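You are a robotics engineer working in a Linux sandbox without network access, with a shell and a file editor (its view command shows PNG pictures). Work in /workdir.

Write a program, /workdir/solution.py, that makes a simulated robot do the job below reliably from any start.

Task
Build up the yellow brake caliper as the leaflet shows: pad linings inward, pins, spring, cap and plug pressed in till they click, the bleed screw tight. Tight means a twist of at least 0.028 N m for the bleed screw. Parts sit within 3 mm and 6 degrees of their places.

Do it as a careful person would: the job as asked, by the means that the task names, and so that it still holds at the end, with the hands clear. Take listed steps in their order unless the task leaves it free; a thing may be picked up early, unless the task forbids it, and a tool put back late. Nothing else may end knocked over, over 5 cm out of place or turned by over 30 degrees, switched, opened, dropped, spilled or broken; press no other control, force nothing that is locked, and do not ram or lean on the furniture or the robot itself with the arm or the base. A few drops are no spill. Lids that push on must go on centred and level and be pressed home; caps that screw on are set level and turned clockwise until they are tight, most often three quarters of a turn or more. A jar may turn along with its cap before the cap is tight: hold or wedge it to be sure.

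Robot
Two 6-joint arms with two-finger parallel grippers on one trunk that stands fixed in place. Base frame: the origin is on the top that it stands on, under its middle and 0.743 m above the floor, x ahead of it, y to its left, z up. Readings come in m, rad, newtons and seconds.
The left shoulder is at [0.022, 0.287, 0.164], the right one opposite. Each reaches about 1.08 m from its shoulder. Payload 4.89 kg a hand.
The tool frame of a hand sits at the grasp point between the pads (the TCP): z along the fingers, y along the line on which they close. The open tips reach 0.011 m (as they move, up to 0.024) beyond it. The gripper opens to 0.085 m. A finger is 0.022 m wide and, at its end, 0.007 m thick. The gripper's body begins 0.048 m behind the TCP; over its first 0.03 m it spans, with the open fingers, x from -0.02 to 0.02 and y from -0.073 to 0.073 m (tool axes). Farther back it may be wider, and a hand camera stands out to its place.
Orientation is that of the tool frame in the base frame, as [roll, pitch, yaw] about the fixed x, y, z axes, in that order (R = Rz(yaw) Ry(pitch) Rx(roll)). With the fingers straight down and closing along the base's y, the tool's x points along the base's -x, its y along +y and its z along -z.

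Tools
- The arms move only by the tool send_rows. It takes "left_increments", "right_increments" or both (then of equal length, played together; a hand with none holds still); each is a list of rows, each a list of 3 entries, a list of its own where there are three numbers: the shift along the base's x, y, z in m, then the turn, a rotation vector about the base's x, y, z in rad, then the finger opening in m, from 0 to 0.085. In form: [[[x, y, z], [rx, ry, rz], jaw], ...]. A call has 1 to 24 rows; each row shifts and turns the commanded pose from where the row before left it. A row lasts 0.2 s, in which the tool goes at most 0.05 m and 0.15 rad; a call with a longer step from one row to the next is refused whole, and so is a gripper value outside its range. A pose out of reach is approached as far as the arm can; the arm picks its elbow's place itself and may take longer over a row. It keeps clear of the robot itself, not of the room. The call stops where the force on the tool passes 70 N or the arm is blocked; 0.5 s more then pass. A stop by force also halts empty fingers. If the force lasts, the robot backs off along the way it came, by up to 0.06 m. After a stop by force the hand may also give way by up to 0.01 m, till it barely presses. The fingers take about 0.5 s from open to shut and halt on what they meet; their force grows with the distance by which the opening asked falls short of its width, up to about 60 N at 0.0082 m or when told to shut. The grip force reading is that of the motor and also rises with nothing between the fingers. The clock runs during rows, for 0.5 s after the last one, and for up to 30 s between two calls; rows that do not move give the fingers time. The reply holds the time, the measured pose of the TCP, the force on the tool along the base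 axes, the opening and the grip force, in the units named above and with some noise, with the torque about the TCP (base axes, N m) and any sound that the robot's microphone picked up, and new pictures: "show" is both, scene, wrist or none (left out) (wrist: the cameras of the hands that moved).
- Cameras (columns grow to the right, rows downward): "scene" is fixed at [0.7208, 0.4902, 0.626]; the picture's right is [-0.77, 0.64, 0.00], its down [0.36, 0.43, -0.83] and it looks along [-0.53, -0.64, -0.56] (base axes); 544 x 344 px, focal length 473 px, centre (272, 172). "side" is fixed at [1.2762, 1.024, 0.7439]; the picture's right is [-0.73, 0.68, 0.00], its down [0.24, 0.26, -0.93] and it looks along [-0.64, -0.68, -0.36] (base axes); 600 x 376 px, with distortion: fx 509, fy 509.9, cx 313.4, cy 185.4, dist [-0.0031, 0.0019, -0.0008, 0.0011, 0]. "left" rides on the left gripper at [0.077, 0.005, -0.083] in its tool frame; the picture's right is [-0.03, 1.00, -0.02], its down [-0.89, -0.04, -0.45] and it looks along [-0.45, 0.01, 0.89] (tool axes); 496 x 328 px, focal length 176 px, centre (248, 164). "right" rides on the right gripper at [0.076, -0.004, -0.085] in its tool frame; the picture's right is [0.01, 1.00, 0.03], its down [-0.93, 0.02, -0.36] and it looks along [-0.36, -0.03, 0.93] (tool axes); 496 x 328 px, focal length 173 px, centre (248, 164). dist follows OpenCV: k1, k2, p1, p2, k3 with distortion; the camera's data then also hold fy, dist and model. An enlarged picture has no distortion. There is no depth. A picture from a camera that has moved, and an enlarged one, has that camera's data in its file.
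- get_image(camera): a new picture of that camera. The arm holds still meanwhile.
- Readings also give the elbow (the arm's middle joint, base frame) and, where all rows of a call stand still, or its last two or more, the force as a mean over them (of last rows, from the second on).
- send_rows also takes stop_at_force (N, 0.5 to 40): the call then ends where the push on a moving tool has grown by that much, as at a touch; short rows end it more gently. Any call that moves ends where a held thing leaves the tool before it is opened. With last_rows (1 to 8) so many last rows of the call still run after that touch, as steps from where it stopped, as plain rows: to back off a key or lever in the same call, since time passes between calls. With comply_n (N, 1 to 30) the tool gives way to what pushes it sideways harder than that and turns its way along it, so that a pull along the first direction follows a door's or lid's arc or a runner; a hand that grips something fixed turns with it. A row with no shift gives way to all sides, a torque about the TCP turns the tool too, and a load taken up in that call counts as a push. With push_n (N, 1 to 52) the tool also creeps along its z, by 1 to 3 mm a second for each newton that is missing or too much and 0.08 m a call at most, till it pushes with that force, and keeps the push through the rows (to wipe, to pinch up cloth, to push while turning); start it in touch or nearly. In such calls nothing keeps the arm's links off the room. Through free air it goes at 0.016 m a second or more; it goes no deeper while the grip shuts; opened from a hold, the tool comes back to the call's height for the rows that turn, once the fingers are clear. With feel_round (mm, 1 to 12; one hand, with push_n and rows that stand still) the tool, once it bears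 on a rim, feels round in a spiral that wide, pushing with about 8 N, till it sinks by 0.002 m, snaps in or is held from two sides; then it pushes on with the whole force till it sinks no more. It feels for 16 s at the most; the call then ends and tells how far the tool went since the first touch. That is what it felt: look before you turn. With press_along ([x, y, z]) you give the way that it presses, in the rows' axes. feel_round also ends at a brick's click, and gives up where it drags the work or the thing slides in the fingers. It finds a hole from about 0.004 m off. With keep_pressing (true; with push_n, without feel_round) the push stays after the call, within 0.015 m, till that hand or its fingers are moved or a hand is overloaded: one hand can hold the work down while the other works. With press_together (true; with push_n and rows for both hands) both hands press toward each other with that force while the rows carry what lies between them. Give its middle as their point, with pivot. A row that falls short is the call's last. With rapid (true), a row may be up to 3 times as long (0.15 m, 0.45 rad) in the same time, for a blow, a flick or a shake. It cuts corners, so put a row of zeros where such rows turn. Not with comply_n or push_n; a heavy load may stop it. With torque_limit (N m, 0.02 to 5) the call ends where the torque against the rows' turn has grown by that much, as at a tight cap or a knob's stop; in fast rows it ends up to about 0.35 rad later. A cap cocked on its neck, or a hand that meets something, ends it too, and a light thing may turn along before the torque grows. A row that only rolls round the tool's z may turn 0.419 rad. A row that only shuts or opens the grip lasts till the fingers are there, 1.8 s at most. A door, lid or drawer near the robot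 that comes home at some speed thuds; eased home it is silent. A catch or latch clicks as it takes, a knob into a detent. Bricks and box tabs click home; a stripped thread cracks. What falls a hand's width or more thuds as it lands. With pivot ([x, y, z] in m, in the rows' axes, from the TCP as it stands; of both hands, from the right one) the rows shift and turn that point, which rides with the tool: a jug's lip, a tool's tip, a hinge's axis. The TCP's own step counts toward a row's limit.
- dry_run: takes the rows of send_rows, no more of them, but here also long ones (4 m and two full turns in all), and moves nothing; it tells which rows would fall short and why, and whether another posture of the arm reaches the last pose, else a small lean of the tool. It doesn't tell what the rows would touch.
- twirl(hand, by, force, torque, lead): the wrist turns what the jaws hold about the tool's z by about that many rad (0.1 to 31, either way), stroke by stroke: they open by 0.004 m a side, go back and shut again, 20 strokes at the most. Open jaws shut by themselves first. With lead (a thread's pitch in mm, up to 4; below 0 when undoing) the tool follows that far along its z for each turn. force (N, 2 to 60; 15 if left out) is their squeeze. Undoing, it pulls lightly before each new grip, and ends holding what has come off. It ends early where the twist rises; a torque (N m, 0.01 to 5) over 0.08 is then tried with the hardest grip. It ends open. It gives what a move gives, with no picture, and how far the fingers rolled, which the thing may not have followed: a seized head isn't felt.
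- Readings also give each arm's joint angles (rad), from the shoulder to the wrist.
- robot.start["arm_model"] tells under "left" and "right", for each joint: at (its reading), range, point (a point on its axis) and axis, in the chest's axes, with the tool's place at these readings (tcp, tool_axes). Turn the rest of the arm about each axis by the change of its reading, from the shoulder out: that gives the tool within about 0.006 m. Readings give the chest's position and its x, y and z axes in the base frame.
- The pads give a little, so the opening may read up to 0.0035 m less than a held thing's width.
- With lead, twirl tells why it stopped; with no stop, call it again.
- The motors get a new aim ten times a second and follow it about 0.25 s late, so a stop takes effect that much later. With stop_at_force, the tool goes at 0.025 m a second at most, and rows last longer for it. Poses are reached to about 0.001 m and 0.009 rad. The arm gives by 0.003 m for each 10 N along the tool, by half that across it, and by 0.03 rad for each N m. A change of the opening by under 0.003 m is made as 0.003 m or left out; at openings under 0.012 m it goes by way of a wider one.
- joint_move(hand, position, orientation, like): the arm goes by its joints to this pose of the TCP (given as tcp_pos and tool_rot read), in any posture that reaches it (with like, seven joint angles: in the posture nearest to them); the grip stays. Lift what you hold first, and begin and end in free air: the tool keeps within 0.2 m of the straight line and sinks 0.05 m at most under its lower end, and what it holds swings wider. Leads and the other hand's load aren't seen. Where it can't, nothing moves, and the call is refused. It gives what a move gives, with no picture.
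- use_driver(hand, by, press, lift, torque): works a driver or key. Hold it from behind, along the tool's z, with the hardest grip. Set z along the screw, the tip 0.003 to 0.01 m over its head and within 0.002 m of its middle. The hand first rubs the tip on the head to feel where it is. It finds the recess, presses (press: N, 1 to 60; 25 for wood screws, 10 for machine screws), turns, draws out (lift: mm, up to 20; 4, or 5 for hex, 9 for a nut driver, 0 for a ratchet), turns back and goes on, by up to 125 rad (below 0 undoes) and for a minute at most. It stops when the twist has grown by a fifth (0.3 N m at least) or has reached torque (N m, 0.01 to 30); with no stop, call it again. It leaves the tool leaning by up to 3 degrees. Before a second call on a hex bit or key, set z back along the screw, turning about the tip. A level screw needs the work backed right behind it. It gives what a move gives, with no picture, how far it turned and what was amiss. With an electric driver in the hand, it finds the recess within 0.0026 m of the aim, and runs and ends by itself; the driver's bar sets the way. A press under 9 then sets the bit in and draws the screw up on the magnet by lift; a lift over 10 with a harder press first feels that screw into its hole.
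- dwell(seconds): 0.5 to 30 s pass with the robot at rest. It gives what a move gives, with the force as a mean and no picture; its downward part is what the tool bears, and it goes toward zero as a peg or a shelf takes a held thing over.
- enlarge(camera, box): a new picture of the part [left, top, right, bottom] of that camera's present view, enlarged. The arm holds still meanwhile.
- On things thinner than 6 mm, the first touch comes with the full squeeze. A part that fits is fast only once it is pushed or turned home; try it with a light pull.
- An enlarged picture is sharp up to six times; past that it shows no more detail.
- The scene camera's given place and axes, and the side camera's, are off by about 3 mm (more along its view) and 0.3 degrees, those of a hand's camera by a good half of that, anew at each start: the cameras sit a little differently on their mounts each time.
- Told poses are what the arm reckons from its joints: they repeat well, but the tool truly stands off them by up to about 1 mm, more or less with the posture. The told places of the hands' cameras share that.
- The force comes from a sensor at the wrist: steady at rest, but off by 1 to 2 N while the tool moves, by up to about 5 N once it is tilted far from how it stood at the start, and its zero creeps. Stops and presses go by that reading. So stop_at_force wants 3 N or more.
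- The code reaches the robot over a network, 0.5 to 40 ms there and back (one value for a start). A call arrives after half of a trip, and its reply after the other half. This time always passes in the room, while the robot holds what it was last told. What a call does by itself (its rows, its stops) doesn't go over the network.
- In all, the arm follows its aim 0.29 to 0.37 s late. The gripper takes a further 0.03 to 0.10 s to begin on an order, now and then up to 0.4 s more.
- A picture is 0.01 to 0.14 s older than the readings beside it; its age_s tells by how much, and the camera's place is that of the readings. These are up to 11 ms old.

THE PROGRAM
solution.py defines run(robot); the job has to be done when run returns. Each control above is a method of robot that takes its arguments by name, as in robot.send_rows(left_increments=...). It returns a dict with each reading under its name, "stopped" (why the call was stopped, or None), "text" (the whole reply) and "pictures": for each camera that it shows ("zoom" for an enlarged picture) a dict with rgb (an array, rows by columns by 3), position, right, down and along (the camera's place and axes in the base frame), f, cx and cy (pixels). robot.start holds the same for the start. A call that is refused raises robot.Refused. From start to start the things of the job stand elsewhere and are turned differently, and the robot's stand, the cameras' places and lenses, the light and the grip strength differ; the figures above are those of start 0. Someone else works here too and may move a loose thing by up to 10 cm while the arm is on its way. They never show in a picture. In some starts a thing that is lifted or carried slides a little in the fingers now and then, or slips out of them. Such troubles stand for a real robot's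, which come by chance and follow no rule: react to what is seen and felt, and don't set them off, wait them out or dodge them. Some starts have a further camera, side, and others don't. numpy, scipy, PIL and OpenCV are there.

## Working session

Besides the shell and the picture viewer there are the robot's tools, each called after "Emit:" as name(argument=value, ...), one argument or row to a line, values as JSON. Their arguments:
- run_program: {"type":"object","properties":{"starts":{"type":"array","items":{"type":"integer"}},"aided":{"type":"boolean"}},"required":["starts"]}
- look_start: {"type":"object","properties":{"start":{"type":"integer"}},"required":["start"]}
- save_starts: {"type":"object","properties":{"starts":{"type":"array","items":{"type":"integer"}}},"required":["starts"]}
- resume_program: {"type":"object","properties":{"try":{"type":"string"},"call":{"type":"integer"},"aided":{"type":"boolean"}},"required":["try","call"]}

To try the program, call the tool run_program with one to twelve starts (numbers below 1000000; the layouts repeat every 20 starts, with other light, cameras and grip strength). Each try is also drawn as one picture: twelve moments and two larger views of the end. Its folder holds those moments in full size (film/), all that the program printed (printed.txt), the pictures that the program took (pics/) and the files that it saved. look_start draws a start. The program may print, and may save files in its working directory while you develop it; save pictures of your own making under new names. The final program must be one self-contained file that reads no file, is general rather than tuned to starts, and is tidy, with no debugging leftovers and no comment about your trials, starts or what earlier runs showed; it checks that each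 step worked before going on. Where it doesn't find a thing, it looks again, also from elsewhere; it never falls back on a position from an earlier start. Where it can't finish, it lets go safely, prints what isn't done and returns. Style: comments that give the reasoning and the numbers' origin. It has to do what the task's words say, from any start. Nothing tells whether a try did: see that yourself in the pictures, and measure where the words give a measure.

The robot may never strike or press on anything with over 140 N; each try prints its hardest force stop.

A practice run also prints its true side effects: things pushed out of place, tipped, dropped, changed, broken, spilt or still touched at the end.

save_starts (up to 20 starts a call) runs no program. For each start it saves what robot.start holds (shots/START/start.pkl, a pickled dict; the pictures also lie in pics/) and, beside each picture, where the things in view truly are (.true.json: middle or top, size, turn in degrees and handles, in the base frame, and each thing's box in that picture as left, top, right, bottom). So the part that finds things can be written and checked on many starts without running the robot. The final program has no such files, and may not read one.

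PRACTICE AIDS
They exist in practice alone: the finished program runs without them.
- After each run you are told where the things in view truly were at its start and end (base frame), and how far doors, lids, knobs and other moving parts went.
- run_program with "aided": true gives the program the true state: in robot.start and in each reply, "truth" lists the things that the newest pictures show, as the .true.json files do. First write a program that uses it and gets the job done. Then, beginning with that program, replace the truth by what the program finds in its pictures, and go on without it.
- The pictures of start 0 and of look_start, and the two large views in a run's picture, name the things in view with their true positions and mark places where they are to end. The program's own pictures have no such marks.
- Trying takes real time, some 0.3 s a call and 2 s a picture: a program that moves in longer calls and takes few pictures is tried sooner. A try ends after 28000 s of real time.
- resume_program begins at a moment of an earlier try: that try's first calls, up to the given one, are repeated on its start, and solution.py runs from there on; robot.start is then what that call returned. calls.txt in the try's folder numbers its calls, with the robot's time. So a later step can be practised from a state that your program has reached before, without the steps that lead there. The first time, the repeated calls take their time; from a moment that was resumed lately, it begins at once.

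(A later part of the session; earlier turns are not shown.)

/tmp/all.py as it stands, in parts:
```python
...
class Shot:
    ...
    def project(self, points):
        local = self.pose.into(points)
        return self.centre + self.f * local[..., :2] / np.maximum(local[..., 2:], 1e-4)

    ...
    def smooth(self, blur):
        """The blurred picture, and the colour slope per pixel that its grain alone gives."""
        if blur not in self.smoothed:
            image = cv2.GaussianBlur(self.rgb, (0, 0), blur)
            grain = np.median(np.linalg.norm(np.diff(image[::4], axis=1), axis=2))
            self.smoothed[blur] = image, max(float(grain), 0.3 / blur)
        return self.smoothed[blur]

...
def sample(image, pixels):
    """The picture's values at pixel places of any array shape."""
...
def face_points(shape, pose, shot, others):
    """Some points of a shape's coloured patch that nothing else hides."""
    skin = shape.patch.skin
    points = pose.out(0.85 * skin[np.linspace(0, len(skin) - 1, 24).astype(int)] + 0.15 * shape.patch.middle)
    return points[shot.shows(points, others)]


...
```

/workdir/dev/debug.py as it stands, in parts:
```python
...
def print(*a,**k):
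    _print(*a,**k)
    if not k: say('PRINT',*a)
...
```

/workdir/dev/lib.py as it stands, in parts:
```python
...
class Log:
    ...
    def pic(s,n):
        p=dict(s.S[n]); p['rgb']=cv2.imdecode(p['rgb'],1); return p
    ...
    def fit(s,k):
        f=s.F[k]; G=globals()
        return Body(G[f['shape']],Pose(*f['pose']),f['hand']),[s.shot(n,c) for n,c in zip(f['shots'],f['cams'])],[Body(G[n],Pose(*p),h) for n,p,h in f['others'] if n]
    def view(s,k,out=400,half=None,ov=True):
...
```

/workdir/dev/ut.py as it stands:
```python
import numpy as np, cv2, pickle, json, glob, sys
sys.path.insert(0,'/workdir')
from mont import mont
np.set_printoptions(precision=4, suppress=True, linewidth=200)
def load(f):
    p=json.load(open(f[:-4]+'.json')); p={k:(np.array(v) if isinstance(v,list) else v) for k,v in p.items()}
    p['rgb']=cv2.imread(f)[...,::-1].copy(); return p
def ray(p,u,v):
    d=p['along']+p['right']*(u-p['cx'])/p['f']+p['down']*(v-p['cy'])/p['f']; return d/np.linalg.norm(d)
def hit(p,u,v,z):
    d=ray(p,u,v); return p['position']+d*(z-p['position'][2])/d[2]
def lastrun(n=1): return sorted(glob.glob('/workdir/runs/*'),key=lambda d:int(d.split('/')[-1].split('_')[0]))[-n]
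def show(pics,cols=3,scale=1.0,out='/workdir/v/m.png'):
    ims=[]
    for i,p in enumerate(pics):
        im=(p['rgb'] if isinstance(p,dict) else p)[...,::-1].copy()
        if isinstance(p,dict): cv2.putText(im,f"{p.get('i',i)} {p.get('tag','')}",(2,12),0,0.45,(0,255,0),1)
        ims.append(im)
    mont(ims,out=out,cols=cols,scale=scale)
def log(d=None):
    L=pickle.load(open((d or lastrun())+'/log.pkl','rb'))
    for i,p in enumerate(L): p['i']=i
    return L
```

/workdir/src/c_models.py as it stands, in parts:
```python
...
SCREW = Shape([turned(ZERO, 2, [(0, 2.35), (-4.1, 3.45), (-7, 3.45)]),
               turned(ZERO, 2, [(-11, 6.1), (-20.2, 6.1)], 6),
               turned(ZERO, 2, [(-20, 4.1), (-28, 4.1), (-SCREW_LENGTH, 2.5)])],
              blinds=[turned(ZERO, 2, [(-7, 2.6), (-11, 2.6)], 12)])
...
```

```bash
cd /workdir; cat > dev/tr.sh <<'E'
#!/bin/bash
# tr.sh run from to [width]: compact trace lines (from/to: line numbers or /regex/)
d=$(ls -d /workdir/runs/*$1 | tail -1)
sed -n "$2,$3p" $d/trace.txt | sed -E "s/\{'stop_at_force': ([0-9.]+)\}/S\1/; s/install //; s/, /,/g; s/ s[01]\.[0-9]{3}//; s/'//g; s/-0\.0([],])/0\1/g; s/([[,])0\.0([],])/\10\2/g; s/\{stopped: .?stopped in row ([0-9]+) \([a-z]+ hand\): the (force on the tool changed|torque grew)[^}]*(got\"|measured one)/{STOP\1/; s/([0-9]\.[0-9]{3})[0-9e-]+/\1/g" | cut -c1-${4:-170}
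E
dev/tr.sh 027_start51 '/MEASURE second pin/' '$' 130 | grep -v "m0.[0-3]" | tail -12; echo; dev/tr.sh 027_start52 1 '$' 130 | grep "SCREW" | grep -v "m0.[0-3]"; echo; dev/tr.sh 027_start53 '/PLAN second pin/' '$' 130 | grep -v "settle\|close_look\|m0.[0-3]"
```

```text
 302.6  fit#145 match_among SPRING [214.8,-370.0,-2.1] [0,0.0,-122.6] d[0.5,0.7,0] m0.42 n485 [le65]
 302.6  fit#246 match_among SPRING [153.1,-638.5,8.4] [90.0,0,-109.6] d[0.1,0.1,0] m0.62 n337 [le74]
 302.6  fit#248 match_among SPRING [132.2,-636.8,23.9] [180.0,0,-109.5] d[0,-0.3,0] m0.42 n344 [le74]
 302.6  fit#249 match_among SPRING [132.3,-636.3,23.9] [-180.0,0,70.5] d[0.2,0.2,0] m0.42 n341 [le74]
 302.6  fit#251 match_among SPRING [133.0,-634.5,23.9] [180.0,0,-109.5] d[0.8,-0.2,0] m0.42 n347 [le74]
 302.6 PRINT Stopped: neither hand has room to take the spring to its seat. Not fitted: spring,bleed screw,inlet plug,dust cap
 302.6  way left [ 1.22  0.79  0.19 -1.13] [ 0.5   0.27  0.6  -1.5 ] room 1.00 top 0.60 n 33
 327.7 stand_clear travel l 24  [461.0,113.5,541.1] F [0.3,-0.4,0] gap 85.2 0.0 
 330.4 stand_clear travel l 10  [232.3,173.3,600.0] F [0.2,-0.6,0] gap 85.2 0.0 
 330.4  way right [ 0.47  0.27  0.6  -1.5 ] [ 0.47  0.27  0.6  -1.5 ] room 1.00 top 0.60 n 1
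 331.6 stand_clear travel r 2  [239.5,-177.6,599.8] F [0.2,-0.3,-0.5] gap 18.9 0.1 
 331.6 PRINT real 352 s,cpu 42,147 calls,75 pictures

 105.4  fit#64 match_among SCREW [410.4,159.8,35.9] [0,0,137.4] d[-0.4,-1.1,0] m0.42 n38 [ri39]
 105.4  fit#65 match_among SCREW [407.4,160.7,35.9] [0,0,117.5] d[-0.2,-0.2,0] m0.54 n37 [ri39]
 199.8  fit#127 match_among SCREW [407.7,161.1,35.8] [0,0,157.5] d[-0.2,0.1,0] m0.56 n44 [ri65]
 199.8  fit#128 match_among SCREW [407.6,161.1,35.8] [0,0,137.2] d[1.3,0,0] m0.70 n44 [ri65]
 199.8  fit#129 match_among SCREW [407.7,161.3,35.8] [0,0.0,117.3] d[-0.2,0.2,0] m0.72 n40 [ri65]
 199.8  fit#130 match_among SCREW [385.2,205.1,35.8] [0,0,137.4] d[-0.6,1.4,0] m0.52 n15 [ri65]
 199.8  fit#132 match_among SCREW [424.7,-25.7,48.7] [90.0,0,-76.2] d[0.3,0.7,0] m0.47 n106 [ri66]

 199.0 PLAN second pin left  cost 1.27 short 0.060 [[1.21,0.57,0.04,-2.56],[1.15,0.36,0.1,-2.07]]
 199.0  way left [ 1.12  0.31  0.16 -2.09] [ 1.21  0.57  0.09 -2.56] room 1.00 top 0.15 n 8
 202.5 take travel l 9  [137.2,-163.4,91.0] F [-0.3,0.1,1.2] gap 14.9 0.0 
 202.5  fit#104 match_among PIN [100.7,-135.7,25.1] [0,0,-36.5] d[0.9,-0.4,0] m0.55 n265 [le56]
 205.6 take l 1 S7.0 [139.0,-163.8,41.2] F [-0.3,0.3,0.8] gap 14.9 0.1 
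 206.7 take grip l 1  [139.0,-163.7,41.1] F [-0.4,0.4,0.9] gap 5.3 48.2 
 208.5 carry_in l 5  [138.6,-163.5,76.2] F [0.2,0.1,-0.4] gap 5.3 48.2 
 208.5  way left [ 1.21  0.57  0.08 -2.57] [ 1.2   0.36  0.14 -2.02] room -0.04 top 0.32 n 33
 214.5 carry_in travel l 24  [160.8,24.8,316.1] F [0,-0.4,0.4] gap 5.3 47.7 
 217.2 carry_in travel l 10  [63.6,37.2,135.3] F [-0.7,0.8,-0.2] gap 5.3 48.2 
 218.5 carry_in l 1 S7.0 [63.0,38.2,120.8] F [-0.2,0.1,0.8] gap 5.3 48.9 
 218.5  fit#108 see_in_hand PIN [-47.4,0.1,17.3] [-179.8,0.1,-0.1] d[-0.1,0.1,1.0] m0.65 n253 [le57,sc58,si59]
 220.2 carry_in l 1 S7.0 [63.2,37.7,105.7] F [-0.7,-0.3,-0.3] gap 5.3 49.2 
 221.3 slide tare l 2  [63.2,37.6,105.7] F [-0.7,-0.2,0] gap 5.3 48.4 
 223.0 carry_in slide l 1 S13.0 [86.9,35.7,105.4] F [-0.4,0.9,-0.6] gap 5.3 48.4 
 224.1 let_go grip l 1  [86.9,35.7,105.3] F [-0.6,0.7,-0.1] gap 14.9 0.0 
 225.6 let_go l 4  [87.0,35.9,156.1] F [-0.2,-0.3,-0.2] gap 14.9 0.1 
 225.6  fit#112 <lambda> PIN [38.7,39.2,86.2] [0.3,1.2,-5.4] d[-0.7,-0.3,-2.3] m0.41 n355 [le60,sc61,si62]
 225.6  fit#113 <lambda> PIN [34.3,38.2,86.5] [0.3,1.5,-3.4] d[-1.2,-1.6,-2.0] m0.45 n350 [le60,sc61,si62]
 225.6 MEASURE second pin  [  1.7 -64.7  -2. ] 1.5
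 225.6 PLAN second pin left begun cost 1.14 short 0.047 [[1.19,0.36,0.1,-2.01],[1.15,0.36,0.1,-2.07]]
 225.6  way left [ 1.15  0.36  0.16 -2.08] [ 1.19  0.36  0.15 -2.01] room 1.00 top 0.15 n 1
 227.6 take travel l 2  [70.2,35.2,151.6] F [0.2,0.4,-0.4] gap 14.9 0.0 
 230.4 take l 1 S7.0 [68.6,35.9,101.4] F [0.1,0,1.1] gap 14.9 0.0 
 232.6 take grip l 1  [68.6,36.1,101.5] F [-0.2,0.6,0.8] gap 5.3 48.6 
 233.8 slide tare l 2  [68.6,36.2,101.5] F [-0.3,0.5,0.8] gap 5.3 47.8 
 235.4 slide l 1 S13.0 [81.6,35.7,103.1] F [-1.7,1.9,3.3] gap 5.3 48.4 {STOP1}
 236.3 slide l 1 S13.0 [82.0,35.7,103.2] F [-13.6,4.3,5.3] gap 5.3 47.6 
 237.2 slide l 1 S13.0 [87.6,35.4,104.1] F [-8.9,2.8,6.6] gap 5.3 48.4 
 238.2 let_go ease l 1  [87.5,35.4,104.1] F [-0.2,0.1,0.3] gap 5.3 48.1 
 239.3 let_go grip l 1  [87.4,35.4,104.2] F [-0.6,0.1,-0.3] gap 14.9 0.0 
 240.8 let_go l 4  [88.7,34.7,153.9] F [-0.2,-0.3,0.4] gap 14.9 0.0 
 240.8  fit#118 <lambda> PIN [52.2,37.9,87.1] [0.3,2.3,-5.0] d[-0.9,0,-2.4] m0.52 n267 [le63,sc64]
 240.8  fit#119 <lambda> PIN [47.7,38.3,88.0] [0.3,1.0,-5.0] d[-1.3,0.1,-1.5] m0.44 n276 [le63,sc64]
 240.8  fit#120 <lambda> PIN [45.1,38.2,86.9] [0.4,2.6,-4.8] d[0,-0.3,-2.6] m0.52 n260 [le63,sc64]
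 240.8 MEASURE second pin  [  0.8 -53.9  -1.7] 2.6
 240.8 PLAN second pin left begun cost 0.94 short 0.027 [[1.21,0.36,0.1,-2.01],[1.15,0.36,0.1,-2.07]]
 240.8  way left [ 1.14  0.36  0.15 -2.06] [ 1.21  0.36  0.15 -2.02] room 1.00 top 0.15 n 1
 242.7 take travel l 2  [62.1,36.5,152.6] F [-0.5,0,0.0] gap 14.9 0.1 
 246.5 take l 1 S7.0 [59.2,37.1,102.9] F [-0.2,-0.2,-0.1] gap 14.9 0.0 
 248.5 take grip l 1  [60.2,36.9,102.5] F [-0.5,-0.1,0.5] gap 9.2 51.0 
 249.6 take grip l 1  [60.2,36.9,102.4] F [-0.5,-0.5,0.1] gap 14.9 0.1 
 250.8 take l 2  [62.6,36.2,152.6] F [0.2,-0.9,-0.4] gap 14.9 0.0 
 250.8 PRINT second pin: the fingers missed it
 250.8  way left [ 1.21  0.36  0.15 -2.02] [ 1.18  0.27  0.6  -1.5 ] room 1.00 top 0.60 n 14
 254.7 make_way travel l 15  [38.1,119.3,600.2] F [-0.9,0,-0.7] gap 14.9 0.1 
 254.7  way right [ 1.18  0.27  0.6  -1.5 ] [ 1.33  0.47  0.18 -0.24] room 0.69 top 0.60 n 21
 259.9 look_at travel r 22  [45.1,73.4,183.7] F [-0.1,-0.1,0] gap 14.9 0.1 
 259.9  fit#128 match_among PIN [167.7,82.0,91.0] [0,1.6,76.9] d[-1.0,0.2,0] m0.42 n109 [ri68]
 259.9  fit#129 match_among PIN [126.1,85.5,66.5] [0,1.6,-93.1] d[-0.7,0,0] m0.42 n6 [ri69]
 259.9  fit#131 match_among PIN [126.9,85.4,66.5] [0,1.6,-93.9] d[0.7,-0.1,0] m0.50 n7 [ri69]
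 259.9  fit#135 match_among PIN [185.6,-51.5,4.0] [0,1.6,175.5] d[0,-0.1,0] m0.47 n145 [ri70]
 259.9  fit#143 match_among PIN [171.5,88.2,51.0] [0,1.6,52.6] d[0,-0.2,0] m0.50 n25 [ri72]
 259.9 PRINT Stopped: neither hand has room to take the second pin to its seat. Not fitted: second pin,spring,bleed screw,inlet pl
 259.9  way left [ 1.18  0.27  0.6  -1.49] [ 0.5   0.27  0.6  -1.5 ] room 1.00 top 0.60 n 7
 265.1 stand_clear travel l 8  [232.6,173.1,600.5] F [0,-0.2,-0.3] gap 14.9 0.0 
 265.1  way right [ 1.33  0.48  0.18 -0.24] [ 0.5   0.27  0.6  -1.5 ] room 0.69 top 0.60 n 16
 269.3 stand_clear travel r 17  [231.9,-173.4,599.3] F [-0.7,0.1,-0.1] gap 14.9 0.1 
 269.3 PRINT real 274 s,cpu 25,142 calls,74 pictures
```

```bash
cd /workdir && dev/tr.sh 027_start54 '/PLAN bleed/' '/PRINT/' 150 | grep -v "settle\|close_look" > /tmp/a; n=$(grep -n PRINT /tmp/a | head -1 | cut -d: -f1); sed -n "12,22p" /tmp/a; echo ...; sed -n "$((n-25)),${n}p" /tmp/a
```

```text
 196.6 carry_in r 1 S7.0 [422.3,25.7,157.3] F [-0.4,0.1,0.3] gap 10.4 89.3 
 196.6  fit#162 see_in_hand SCREW [-0.5,0,6.6] [179.4,-0.2,60.0] d[-0.1,0,-0.3] m0.56 n302 [ri66,sc67,si68]
 199.1 carry_in r 1 S7.0 [422.3,25.9,141.1] F [0,0.0,0.3] gap 10.4 90.2 
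 200.1 slide tare r 2  [422.5,25.7,140.4] F [-0.3,0.2,0.2] gap 10.4 89.9 
 201.2 carry_in slide r 1 S7.0 [422.8,26.1,133.9] F [-0.1,-0.2,1.0] gap 10.4 89.3 {STOP1}
 204.8 tighten roll r 15 {pivot: [-0.000,0.000,-0.016],torque_limit: 0.085} [422.1,26.7,133.7] F [2.6,3.5,-0.4] gap 10.4 89.6 T 0.03 j 1.143 
 206.5 tighten grip r 1  [422.1,26.8,133.7] F [-0.2,0.2,0.4] gap 20.7 0.0 T 0.02 j 1.141 
 208.3 tighten roll r 6  [421.7,26.2,134.1] F [-0.3,0,0.2] gap 20.7 0.1 T 0.01 j -0.956 
 210.1 tighten grip r 1  [422.4,26.9,134.1] F [0.6,0.2,0.4] gap 10.4 89.3 T 0.01 j -0.955 
 213.7 tighten roll r 15 {pivot: [0,0.0,0],torque_limit: 0.085} [423.1,25.9,133.6] F [2.6,-1.3,0.4] gap 10.4 89.8 T 0.01 j 1.143 
 214.7 tighten grip r 1  [422.1,26.7,133.6] F [0.3,-0.2,0.1] gap 21.1 0.3 T 0.01 j 1.138 
...
 386.0 tighten roll r 11 {torque_limit: 0.085} [423.2,26.4,134.2] F [-0.1,0,0.4] gap 6.7 88.9 T -0.02 j 0.04 {STOP3}
 387.0 tighten twist r 0 {seconds: 0.5} [423.2,26.4,134.2] F [0,0.1,0.4] gap 6.7 88.6 T -0.02 j 0.038 
 388.0 tighten twist r 0 {seconds: 0.5} [423.2,26.4,134.2] F [-0.1,0.1,0.4] gap 6.7 89.1 T -0.02 j 0.038 
 389.1 tighten twist r 0 {seconds: 0.5} [423.2,26.4,134.2] F [0,0.1,0.4] gap 6.7 88.2 T -0.02 j 0.038 
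 390.1 tighten twist r 0 {seconds: 0.5} [423.2,26.4,134.2] F [0,0.1,0.4] gap 6.7 88.4 T -0.01 j 0.038 
 391.1 tighten twist r 0 {seconds: 0.5} [423.2,26.4,134.2] F [0,0.1,0.4] gap 6.7 88.9 T 0.0 j 0.038 
 392.1 tighten roll r 10 {torque_limit: 0.085} [423.2,26.4,134.2] F [0.1,-0.3,0.2] gap 6.7 88.4 T -0.02 j 0.063 {STOP3}
 393.1 tighten twist r 0 {seconds: 0.5} [423.2,26.4,134.2] F [0,0,0.2] gap 6.7 88.3 T -0.01 j 0.063 
 394.1 tighten twist r 0 {seconds: 0.5} [423.2,26.4,134.2] F [0,0,0.3] gap 6.7 89.3 T 0.0 j 0.063 
 395.1 tighten twist r 0 {seconds: 0.5} [423.2,26.4,134.2] F [0,0,0.3] gap 6.7 88.6 T -0.01 j 0.063 
 396.1 tighten twist r 0 {seconds: 0.5} [423.2,26.4,134.2] F [0,-0.1,0.3] gap 6.7 88.4 T 0.0 j 0.063 
 397.2 tighten twist r 0 {seconds: 0.5} [423.2,26.4,134.2] F [0,-0.1,0.3] gap 6.7 88.9 T 0.0 j 0.063 
 398.2 tighten roll r 10 {torque_limit: 0.085} [423.2,26.5,134.2] F [-0.3,-0.4,0.3] gap 6.7 88.4 T -0.01 j 0.079 {STOP3}
 399.2 tighten twist r 0 {seconds: 0.5} [423.2,26.5,134.2] F [-0.2,-0.2,0.2] gap 6.7 88.7 T 0.02 j 0.08 
 400.2 tighten twist r 0 {seconds: 0.5} [423.2,26.5,134.2] F [-0.2,-0.2,0.2] gap 6.7 88.6 T 0.03 j 0.08 
 401.2 tighten twist r 0 {seconds: 0.5} [423.2,26.4,134.2] F [-0.2,-0.2,0.1] gap 6.7 89.3 T 0.02 j 0.08 
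 402.2 tighten twist r 0 {seconds: 0.5} [423.2,26.4,134.2] F [-0.2,-0.2,0.2] gap 6.7 88.4 T 0.02 j 0.08 
 403.2 tighten twist r 0 {seconds: 0.5} [423.2,26.4,134.2] F [-0.2,-0.2,0.2] gap 6.7 88.4 T 0.02 j 0.08 
 404.3 let_go grip r 1  [423.2,26.4,134.1] F [-0.1,-0.2,0.2] gap 20.7 0.2 
 405.7 let_go r 4  [422.7,26.0,184.5] F [0,-0.6,0.1] gap 20.7 0.1 
 405.7  fit#166 <lambda> SCREW [423.7,27.7,125.5] [-1.2,-0.6,132.2] d[0.4,1.2,-1.7] m0.19 n455 [ri69,sc70,si71]
 405.7  fit#167 <lambda> SCREW [422.1,26.3,130.1] [-1.3,-0.6,154.3] d[-1.1,-0.2,2.8] m0.20 n526 [ri69,sc70,si71]
 405.7  fit#168 <lambda> SCREW [422.1,26.3,130.0] [-2.0,-0.9,172.8] d[-1.2,-0.2,2.8] m0.24 n515 [ri69,sc70,si71]
 405.7  fit#169 <lambda> SCREW [422.2,26.2,130.3] [-1.7,-0.6,154.3] d[-1.1,-0.3,-1.0] m0.21 n528 [ri69,sc70,si71]
 405.7  fit#170 <lambda> SCREW [421.5,25.9,135.8] [0.3,-0.6,151.7] d[-1.8,-0.6,0.5] m0.17 n528 [ri69,sc70,si71]
 405.7 PRINT bleed screw: it does not show where it was let go
```

```bash
cd /workdir && dev/tr.sh 027_start53 '/PLAN first pin/' '/PLAN second pin/' 110 | grep "slide \|MEAS\|PLAN" | grep -v tare | head -16; cd dev; python - <<'E'
from lib import *
L=Log('027_start53'); ims=L.view(112,500,0.07)
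L=Log('027_start52'); ims+=L.view(129,500,0.04,False); b,sh,o=L.fit(129); print(sample(sh[0].smooth(0.7)[0],sh[0].project(face_points(SCREW,b.pose,sh[0],o))).round().astype(int).tolist())
L=Log('027_start51'); ims+=[cv2.resize(L.pic(n)['rgb'],(500,330)) for n in (50,51,52,53,54)]
print([(n,s['cam'],round(s['f'])) for n,s in enumerate(L.S)][46:])
show(ims,3)
E
```

```text
 128.1 PLAN first pin left  cost 1.14 short 0.047 [[1.29,0.6,0.04,-2.48],[1.08,0.31,0.1,-2.14]]
 156.1 carry_in slide l 1 S13.0 [89.3,82.1,105.5] F [-2.7,0,-0.6] gap 5.3 48.2 
 158.7 MEASURE first pin  [  0.3 -46.4  -3.2] 0.3
 158.7 PLAN first pin left begun cost 0.00 short 0.000 [[1.2,0.31,0.1,-2.02],[1.07,0.31,0.1,-2.15]]
 167.1 slide l 2 S13.0 [50.4,84.5,104.8] F [6.0,2.7,5.8] gap 9.2 50.7 {STOP1}
 168.2 slide l 2 S13.0 [52.7,84.4,105.2] F [5.1,1.3,4.9] gap 9.2 50.9 {STOP1}
 169.5 slide l 2 S13.0 [55.4,84.2,105.1] F [1.8,0.5,2.2] gap 9.2 50.3 {STOP1}
 170.7 slide l 1 S13.0 [59.3,83.9,105.8] F [7.5,-0.8,1.0] gap 9.2 50.9 {STOP1}
 172.8 slide l 1 S13.0 [87.9,81.6,106.1] F [-9.0,0.4,4.9] gap 9.2 51.4 
 184.1 MEASURE first pin  [ 0.3 -3.  -0.3] 2.5
 199.0 MEASURE first pin fast [ 0.4 -0.5 -0.9] 2.0
 199.0 PLAN second pin left  cost 1.27 short 0.060 [[1.21,0.57,0.04,-2.56],[1.15,0.36,0.1,-2.07]]
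[[120, 88, 50], [137, 104, 64], [118, 84, 48], [124, 86, 51], [131, 100, 63], [129, 91, 55], [145, 113, 72], [141, 110, 69], [158, 128, 84], [137, 104, 63], [136, 101, 62], [142, 109, 65], [128, 95, 57], [133, 101, 62], [150, 114, 68], [131, 96, 55]]
[(46, 'scene', 2623), (47, 'side', 3047), (48, 'right', 474), (49, 'right', 256), (50, 'scene', 2620), (51, 'side', 3047), (52, 'right', 256), (53, 'scene', 2620), (54, 'side', 3043), (55, 'right', 365), (56, 'scene', 2623), (57, 'side', 3047), (58, 'right', 348), (59, 'scene', 2618), (60, 'side', 3047), (61, 'left', 149), (62, 'right', 156), (63, 'scene', 437), (64, 'left', 247), (65, 'left', 590), (66, 'left', 608), (67, 'left', 585), (68, 'left', 498), (69, 'left', 540), (70, 'left', 554), (71, 'left', 507), (72, 'left', 377), (73, 'left', 593), (74, 'left', 831)]
```

View /workdir/v/m.png

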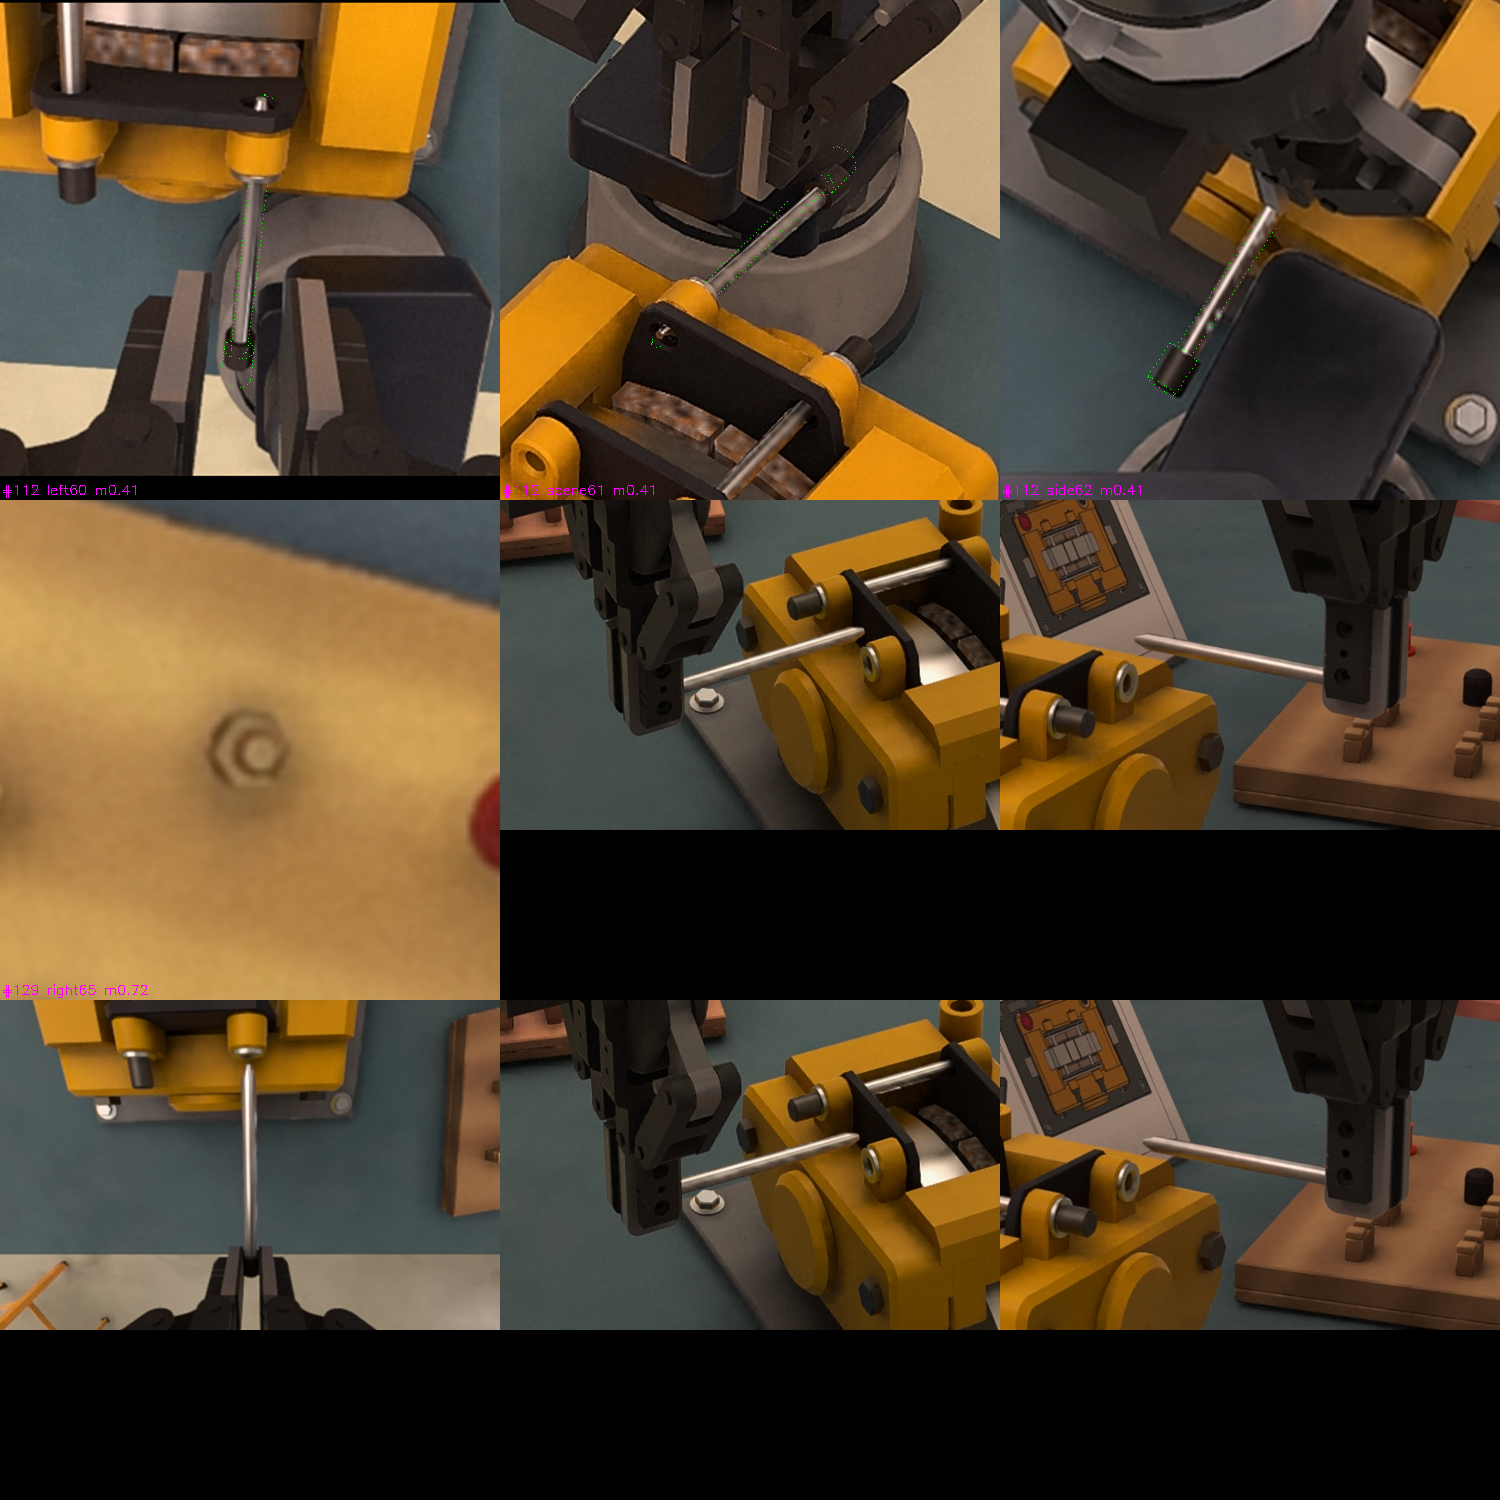

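```bash
cd /workdir && dev/tr.sh 027_start51 '/PLAN first pin/' '/MEASURE second pin/' 330 | grep -v "settle\|close_look\|tare\|way\|lambda\|take\|let_go\|carry_in r\|travel" | head -44; cd dev; python - <<'E'
from lib import *
L=Log('027_start51'); ims=[cv2.resize(L.pic(n)['rgb'],(560,370)) for n in (61,62,63,64)]
show(ims,2)
E
```

```text
 102.8 PLAN first pin right  cost 0.00 short 0.000 [[0.49,0.72,0.05,0.42],[0.2,0.51,0.11,0.32]]
 107.1  fit#112 match_among PIN [622.8,37.9,28.9] [0,0,-176.1] d[-1.5,0.1,0] m0.51 n233 [ri41]
 118.9  fit#116 see_in_hand PIN [12.1,-0.1,16.2] [179.9,0.4,-0.2] d[0.6,-0.1,0.4] m0.73 n500 [ri42,sc43,si44]
 126.6 carry_in slide r 3 S13.0 [568.6,-188.5,108.0] F [-12.1,-0.7,-0.1] gap 8.7 61.4 {STOP3}
 128.0 carry_in slide r 1 S13.0 [564.0,-188.4,108.1] F [-10.3,0.8,-1.5] gap 8.7 61.5 {STOP1}
 129.4 carry_in slide r 1 S13.0 [557.6,-187.2,108.0] F [-11.9,0.2,-1.7] gap 8.7 61.7 {STOP1}
 131.0 carry_in slide r 1 S13.0 [542.0,-185.9,109.0] F [12.2,-2.2,-1.7] gap 8.7 61.5 
 131.9 press r 1  [539.3,-185.5,109.2] F [12.1,-2.7,-2.9] gap 8.7 61.5 
 132.9 press r 1  [537.5,-185.5,108.9] F [11.9,-2.7,-1.5] gap 8.7 62.2 
 133.8 press r 1  [535.1,-185.4,109.1] F [13.3,-0.9,-1.4] gap 8.7 61.7 {heard: snap}
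 134.7 press ease r 1  [535.2,-185.2,108.7] F [5.4,-2.0,0.1] gap 8.7 62.1 
 135.6 press ease r 1  [535.2,-185.3,108.6] F [2.7,-1.2,-1.4] gap 8.7 61.6 
 138.2 MEASURE first pin fast [0.1 0.2 0.4] 0.3
 138.2 PLAN second pin right  cost 0.00 short 0.000 [[0.55,0.75,0.05,0.47],[0.28,0.54,0.11,0.4]]
 142.1  fit#123 match_among PIN [618.8,85.3,28.9] [0,0,-176.1] d[0.3,-0.2,0] m0.61 n233 [ri48]
 153.5  fit#127 see_in_hand PIN [12.1,0,16.6] [179.9,0.2,-0.1] d[0.6,0,0.3] m0.68 n500 [ri49,sc50,si51]
 162.1 carry_in slide r 3 S13.0 [577.4,-144.3,109.2] F [-1.5,-1.1,-0.1] gap 8.7 61.7 {STOP3}
 163.3 carry_in slide r 1 S13.0 [577.4,-144.5,109.6] F [1.0,-0.4,0.2] gap 8.7 61.7 {STOP1}
 164.4 carry_in slide r 1 S13.0 [577.0,-144.4,109.3] F [0.2,-0.3,-0.5] gap 8.7 60.8 {STOP1}
 181.7 carry_in slide r 4 {push_n: 13.0,feel_round: 4,press_along: [-0.993,0.111,0.001]} [577.0,-141.8,108.9] F [7.9,-2.1,-0.8] gap 9.3 61.6 {the right tool went since the first touch: [-0.000,0.001,-0.000]}
 182.7 slide ease r 1  [577.1,-141.8,108.8] F [0.7,-4.2,-0.8] gap 9.3 61.6 
 183.8 carry_in slide r 1 S13.0 [576.8,-141.7,109.2] F [-2.2,-2.6,-0.6] gap 9.3 61.9 {STOP1}
 201.1 carry_in slide r 4 {push_n: 13.0,feel_round: 4,press_along: [-0.993,0.111,0.001]} [576.4,-143.6,110.2] F [8.2,-0.6,-0.9] gap 9.3 61.7 {the right tool went since the first touch: [-0.000,-0.002,0.001]}
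 202.0 slide ease r 1  [576.5,-143.4,109.8] F [2.7,-0.9,0.3] gap 9.3 62.2 
 203.2 carry_in slide r 1 S13.0 [575.7,-143.3,109.4] F [-0.9,2.0,-1.3] gap 9.3 61.8 {STOP1}
 209.4 carry_in slide r 4 {push_n: 13.0,feel_round: 4,press_along: [-0.993,0.111,0.001]} [575.6,-144.2,110.6] F [8.2,0.9,-1.5] gap 9.3 61.2 {stopped: stopped in row 4 (right hand): it sank and bears again,or is held from two sides; the commanded pose is now the measured one,the right tool went since the first touch: [-0.000,-0.0
 210.3 slide ease r 1  [576.1,-144.4,110.4] F [-2.8,3.3,-0.2] gap 9.3 61.5 
 213.6  fit#131 see_in_hand PIN [10.0,0.3,16.9] [179.9,-0.3,0.3] d[-2.1,0.3,0.3] m0.74 n477 [ri52,sc53,si54]
 226.9 carry_in slide r 3 S13.0 [576.2,-143.5,109.1] F [-2.5,-0.7,-1.1] gap 9.3 61.4 {STOP3}
 228.1 carry_in slide r 1 S13.0 [575.8,-143.7,109.9] F [0.7,-0.4,-1.3] gap 9.3 61.6 {STOP1}
 229.2 carry_in slide r 1 S13.0 [575.6,-144.0,109.8] F [1.3,0.2,-0.3] gap 9.3 61.9 {STOP1}
 246.8 carry_in slide r 4 {push_n: 13.0,feel_round: 4,press_along: [-0.993,0.111,0.001]} [575.3,-143.3,109.3] F [7.9,-0.6,-0.5] gap 9.3 62.2 {the right tool went since the first touch: [-0.000,0.000,-0.000]}
 247.7 slide ease r 1  [575.5,-143.3,108.2] F [2.3,2.8,2.6] gap 9.3 61.5 
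 248.8 carry_in slide r 1 S13.0 [572.7,-143.0,108.0] F [-7.6,0.6,0.4] gap 9.3 61.2 {STOP1}
 250.1 carry_in slide r 1 S13.0 [569.5,-142.7,107.8] F [-9.4,1.3,1.7] gap 9.3 61.5 {STOP1}
 251.3 carry_in slide r 1 S13.0 [564.9,-142.2,107.8] F [-14.3,2.6,3.3] gap 9.3 61.8 {STOP1}
 252.6 carry_in slide r 1 S13.0 [561.1,-141.7,108.0] F [-11.1,3.0,3.6] gap 9.3 61.8 {STOP1}
 253.9 carry_in slide r 1 S13.0 [557.6,-141.2,108.2] F [-11.1,3.0,3.8] gap 9.3 61.5 {STOP1}
 255.2 carry_in slide r 1 S13.0 [554.4,-140.9,108.1] F [-9.1,2.5,1.4] gap 9.3 61.1 {STOP1}
 256.4 carry_in slide r 1 S13.0 [550.5,-140.4,108.2] F [-11.1,3.1,2.3] gap 9.3 61.7 {STOP1}
 257.7 carry_in slide r 1 S13.0 [548.1,-140.2,108.5] F [-3.4,2.2,1.9] gap 9.3 61.4 {STOP1}
 258.9 carry_in slide r 1 S13.0 [544.7,-139.9,108.4] F [-9.7,2.2,2.8] gap 9.3 61.8 {STOP1}
 259.8 press r 1  [544.7,-139.9,108.4] F [-2.2,1.5,3.1] gap 9.3 61.8 
 260.7 press r 1  [544.6,-139.8,108.6] F [4.4,1.7,2.4] gap 9.3 61.5 
```

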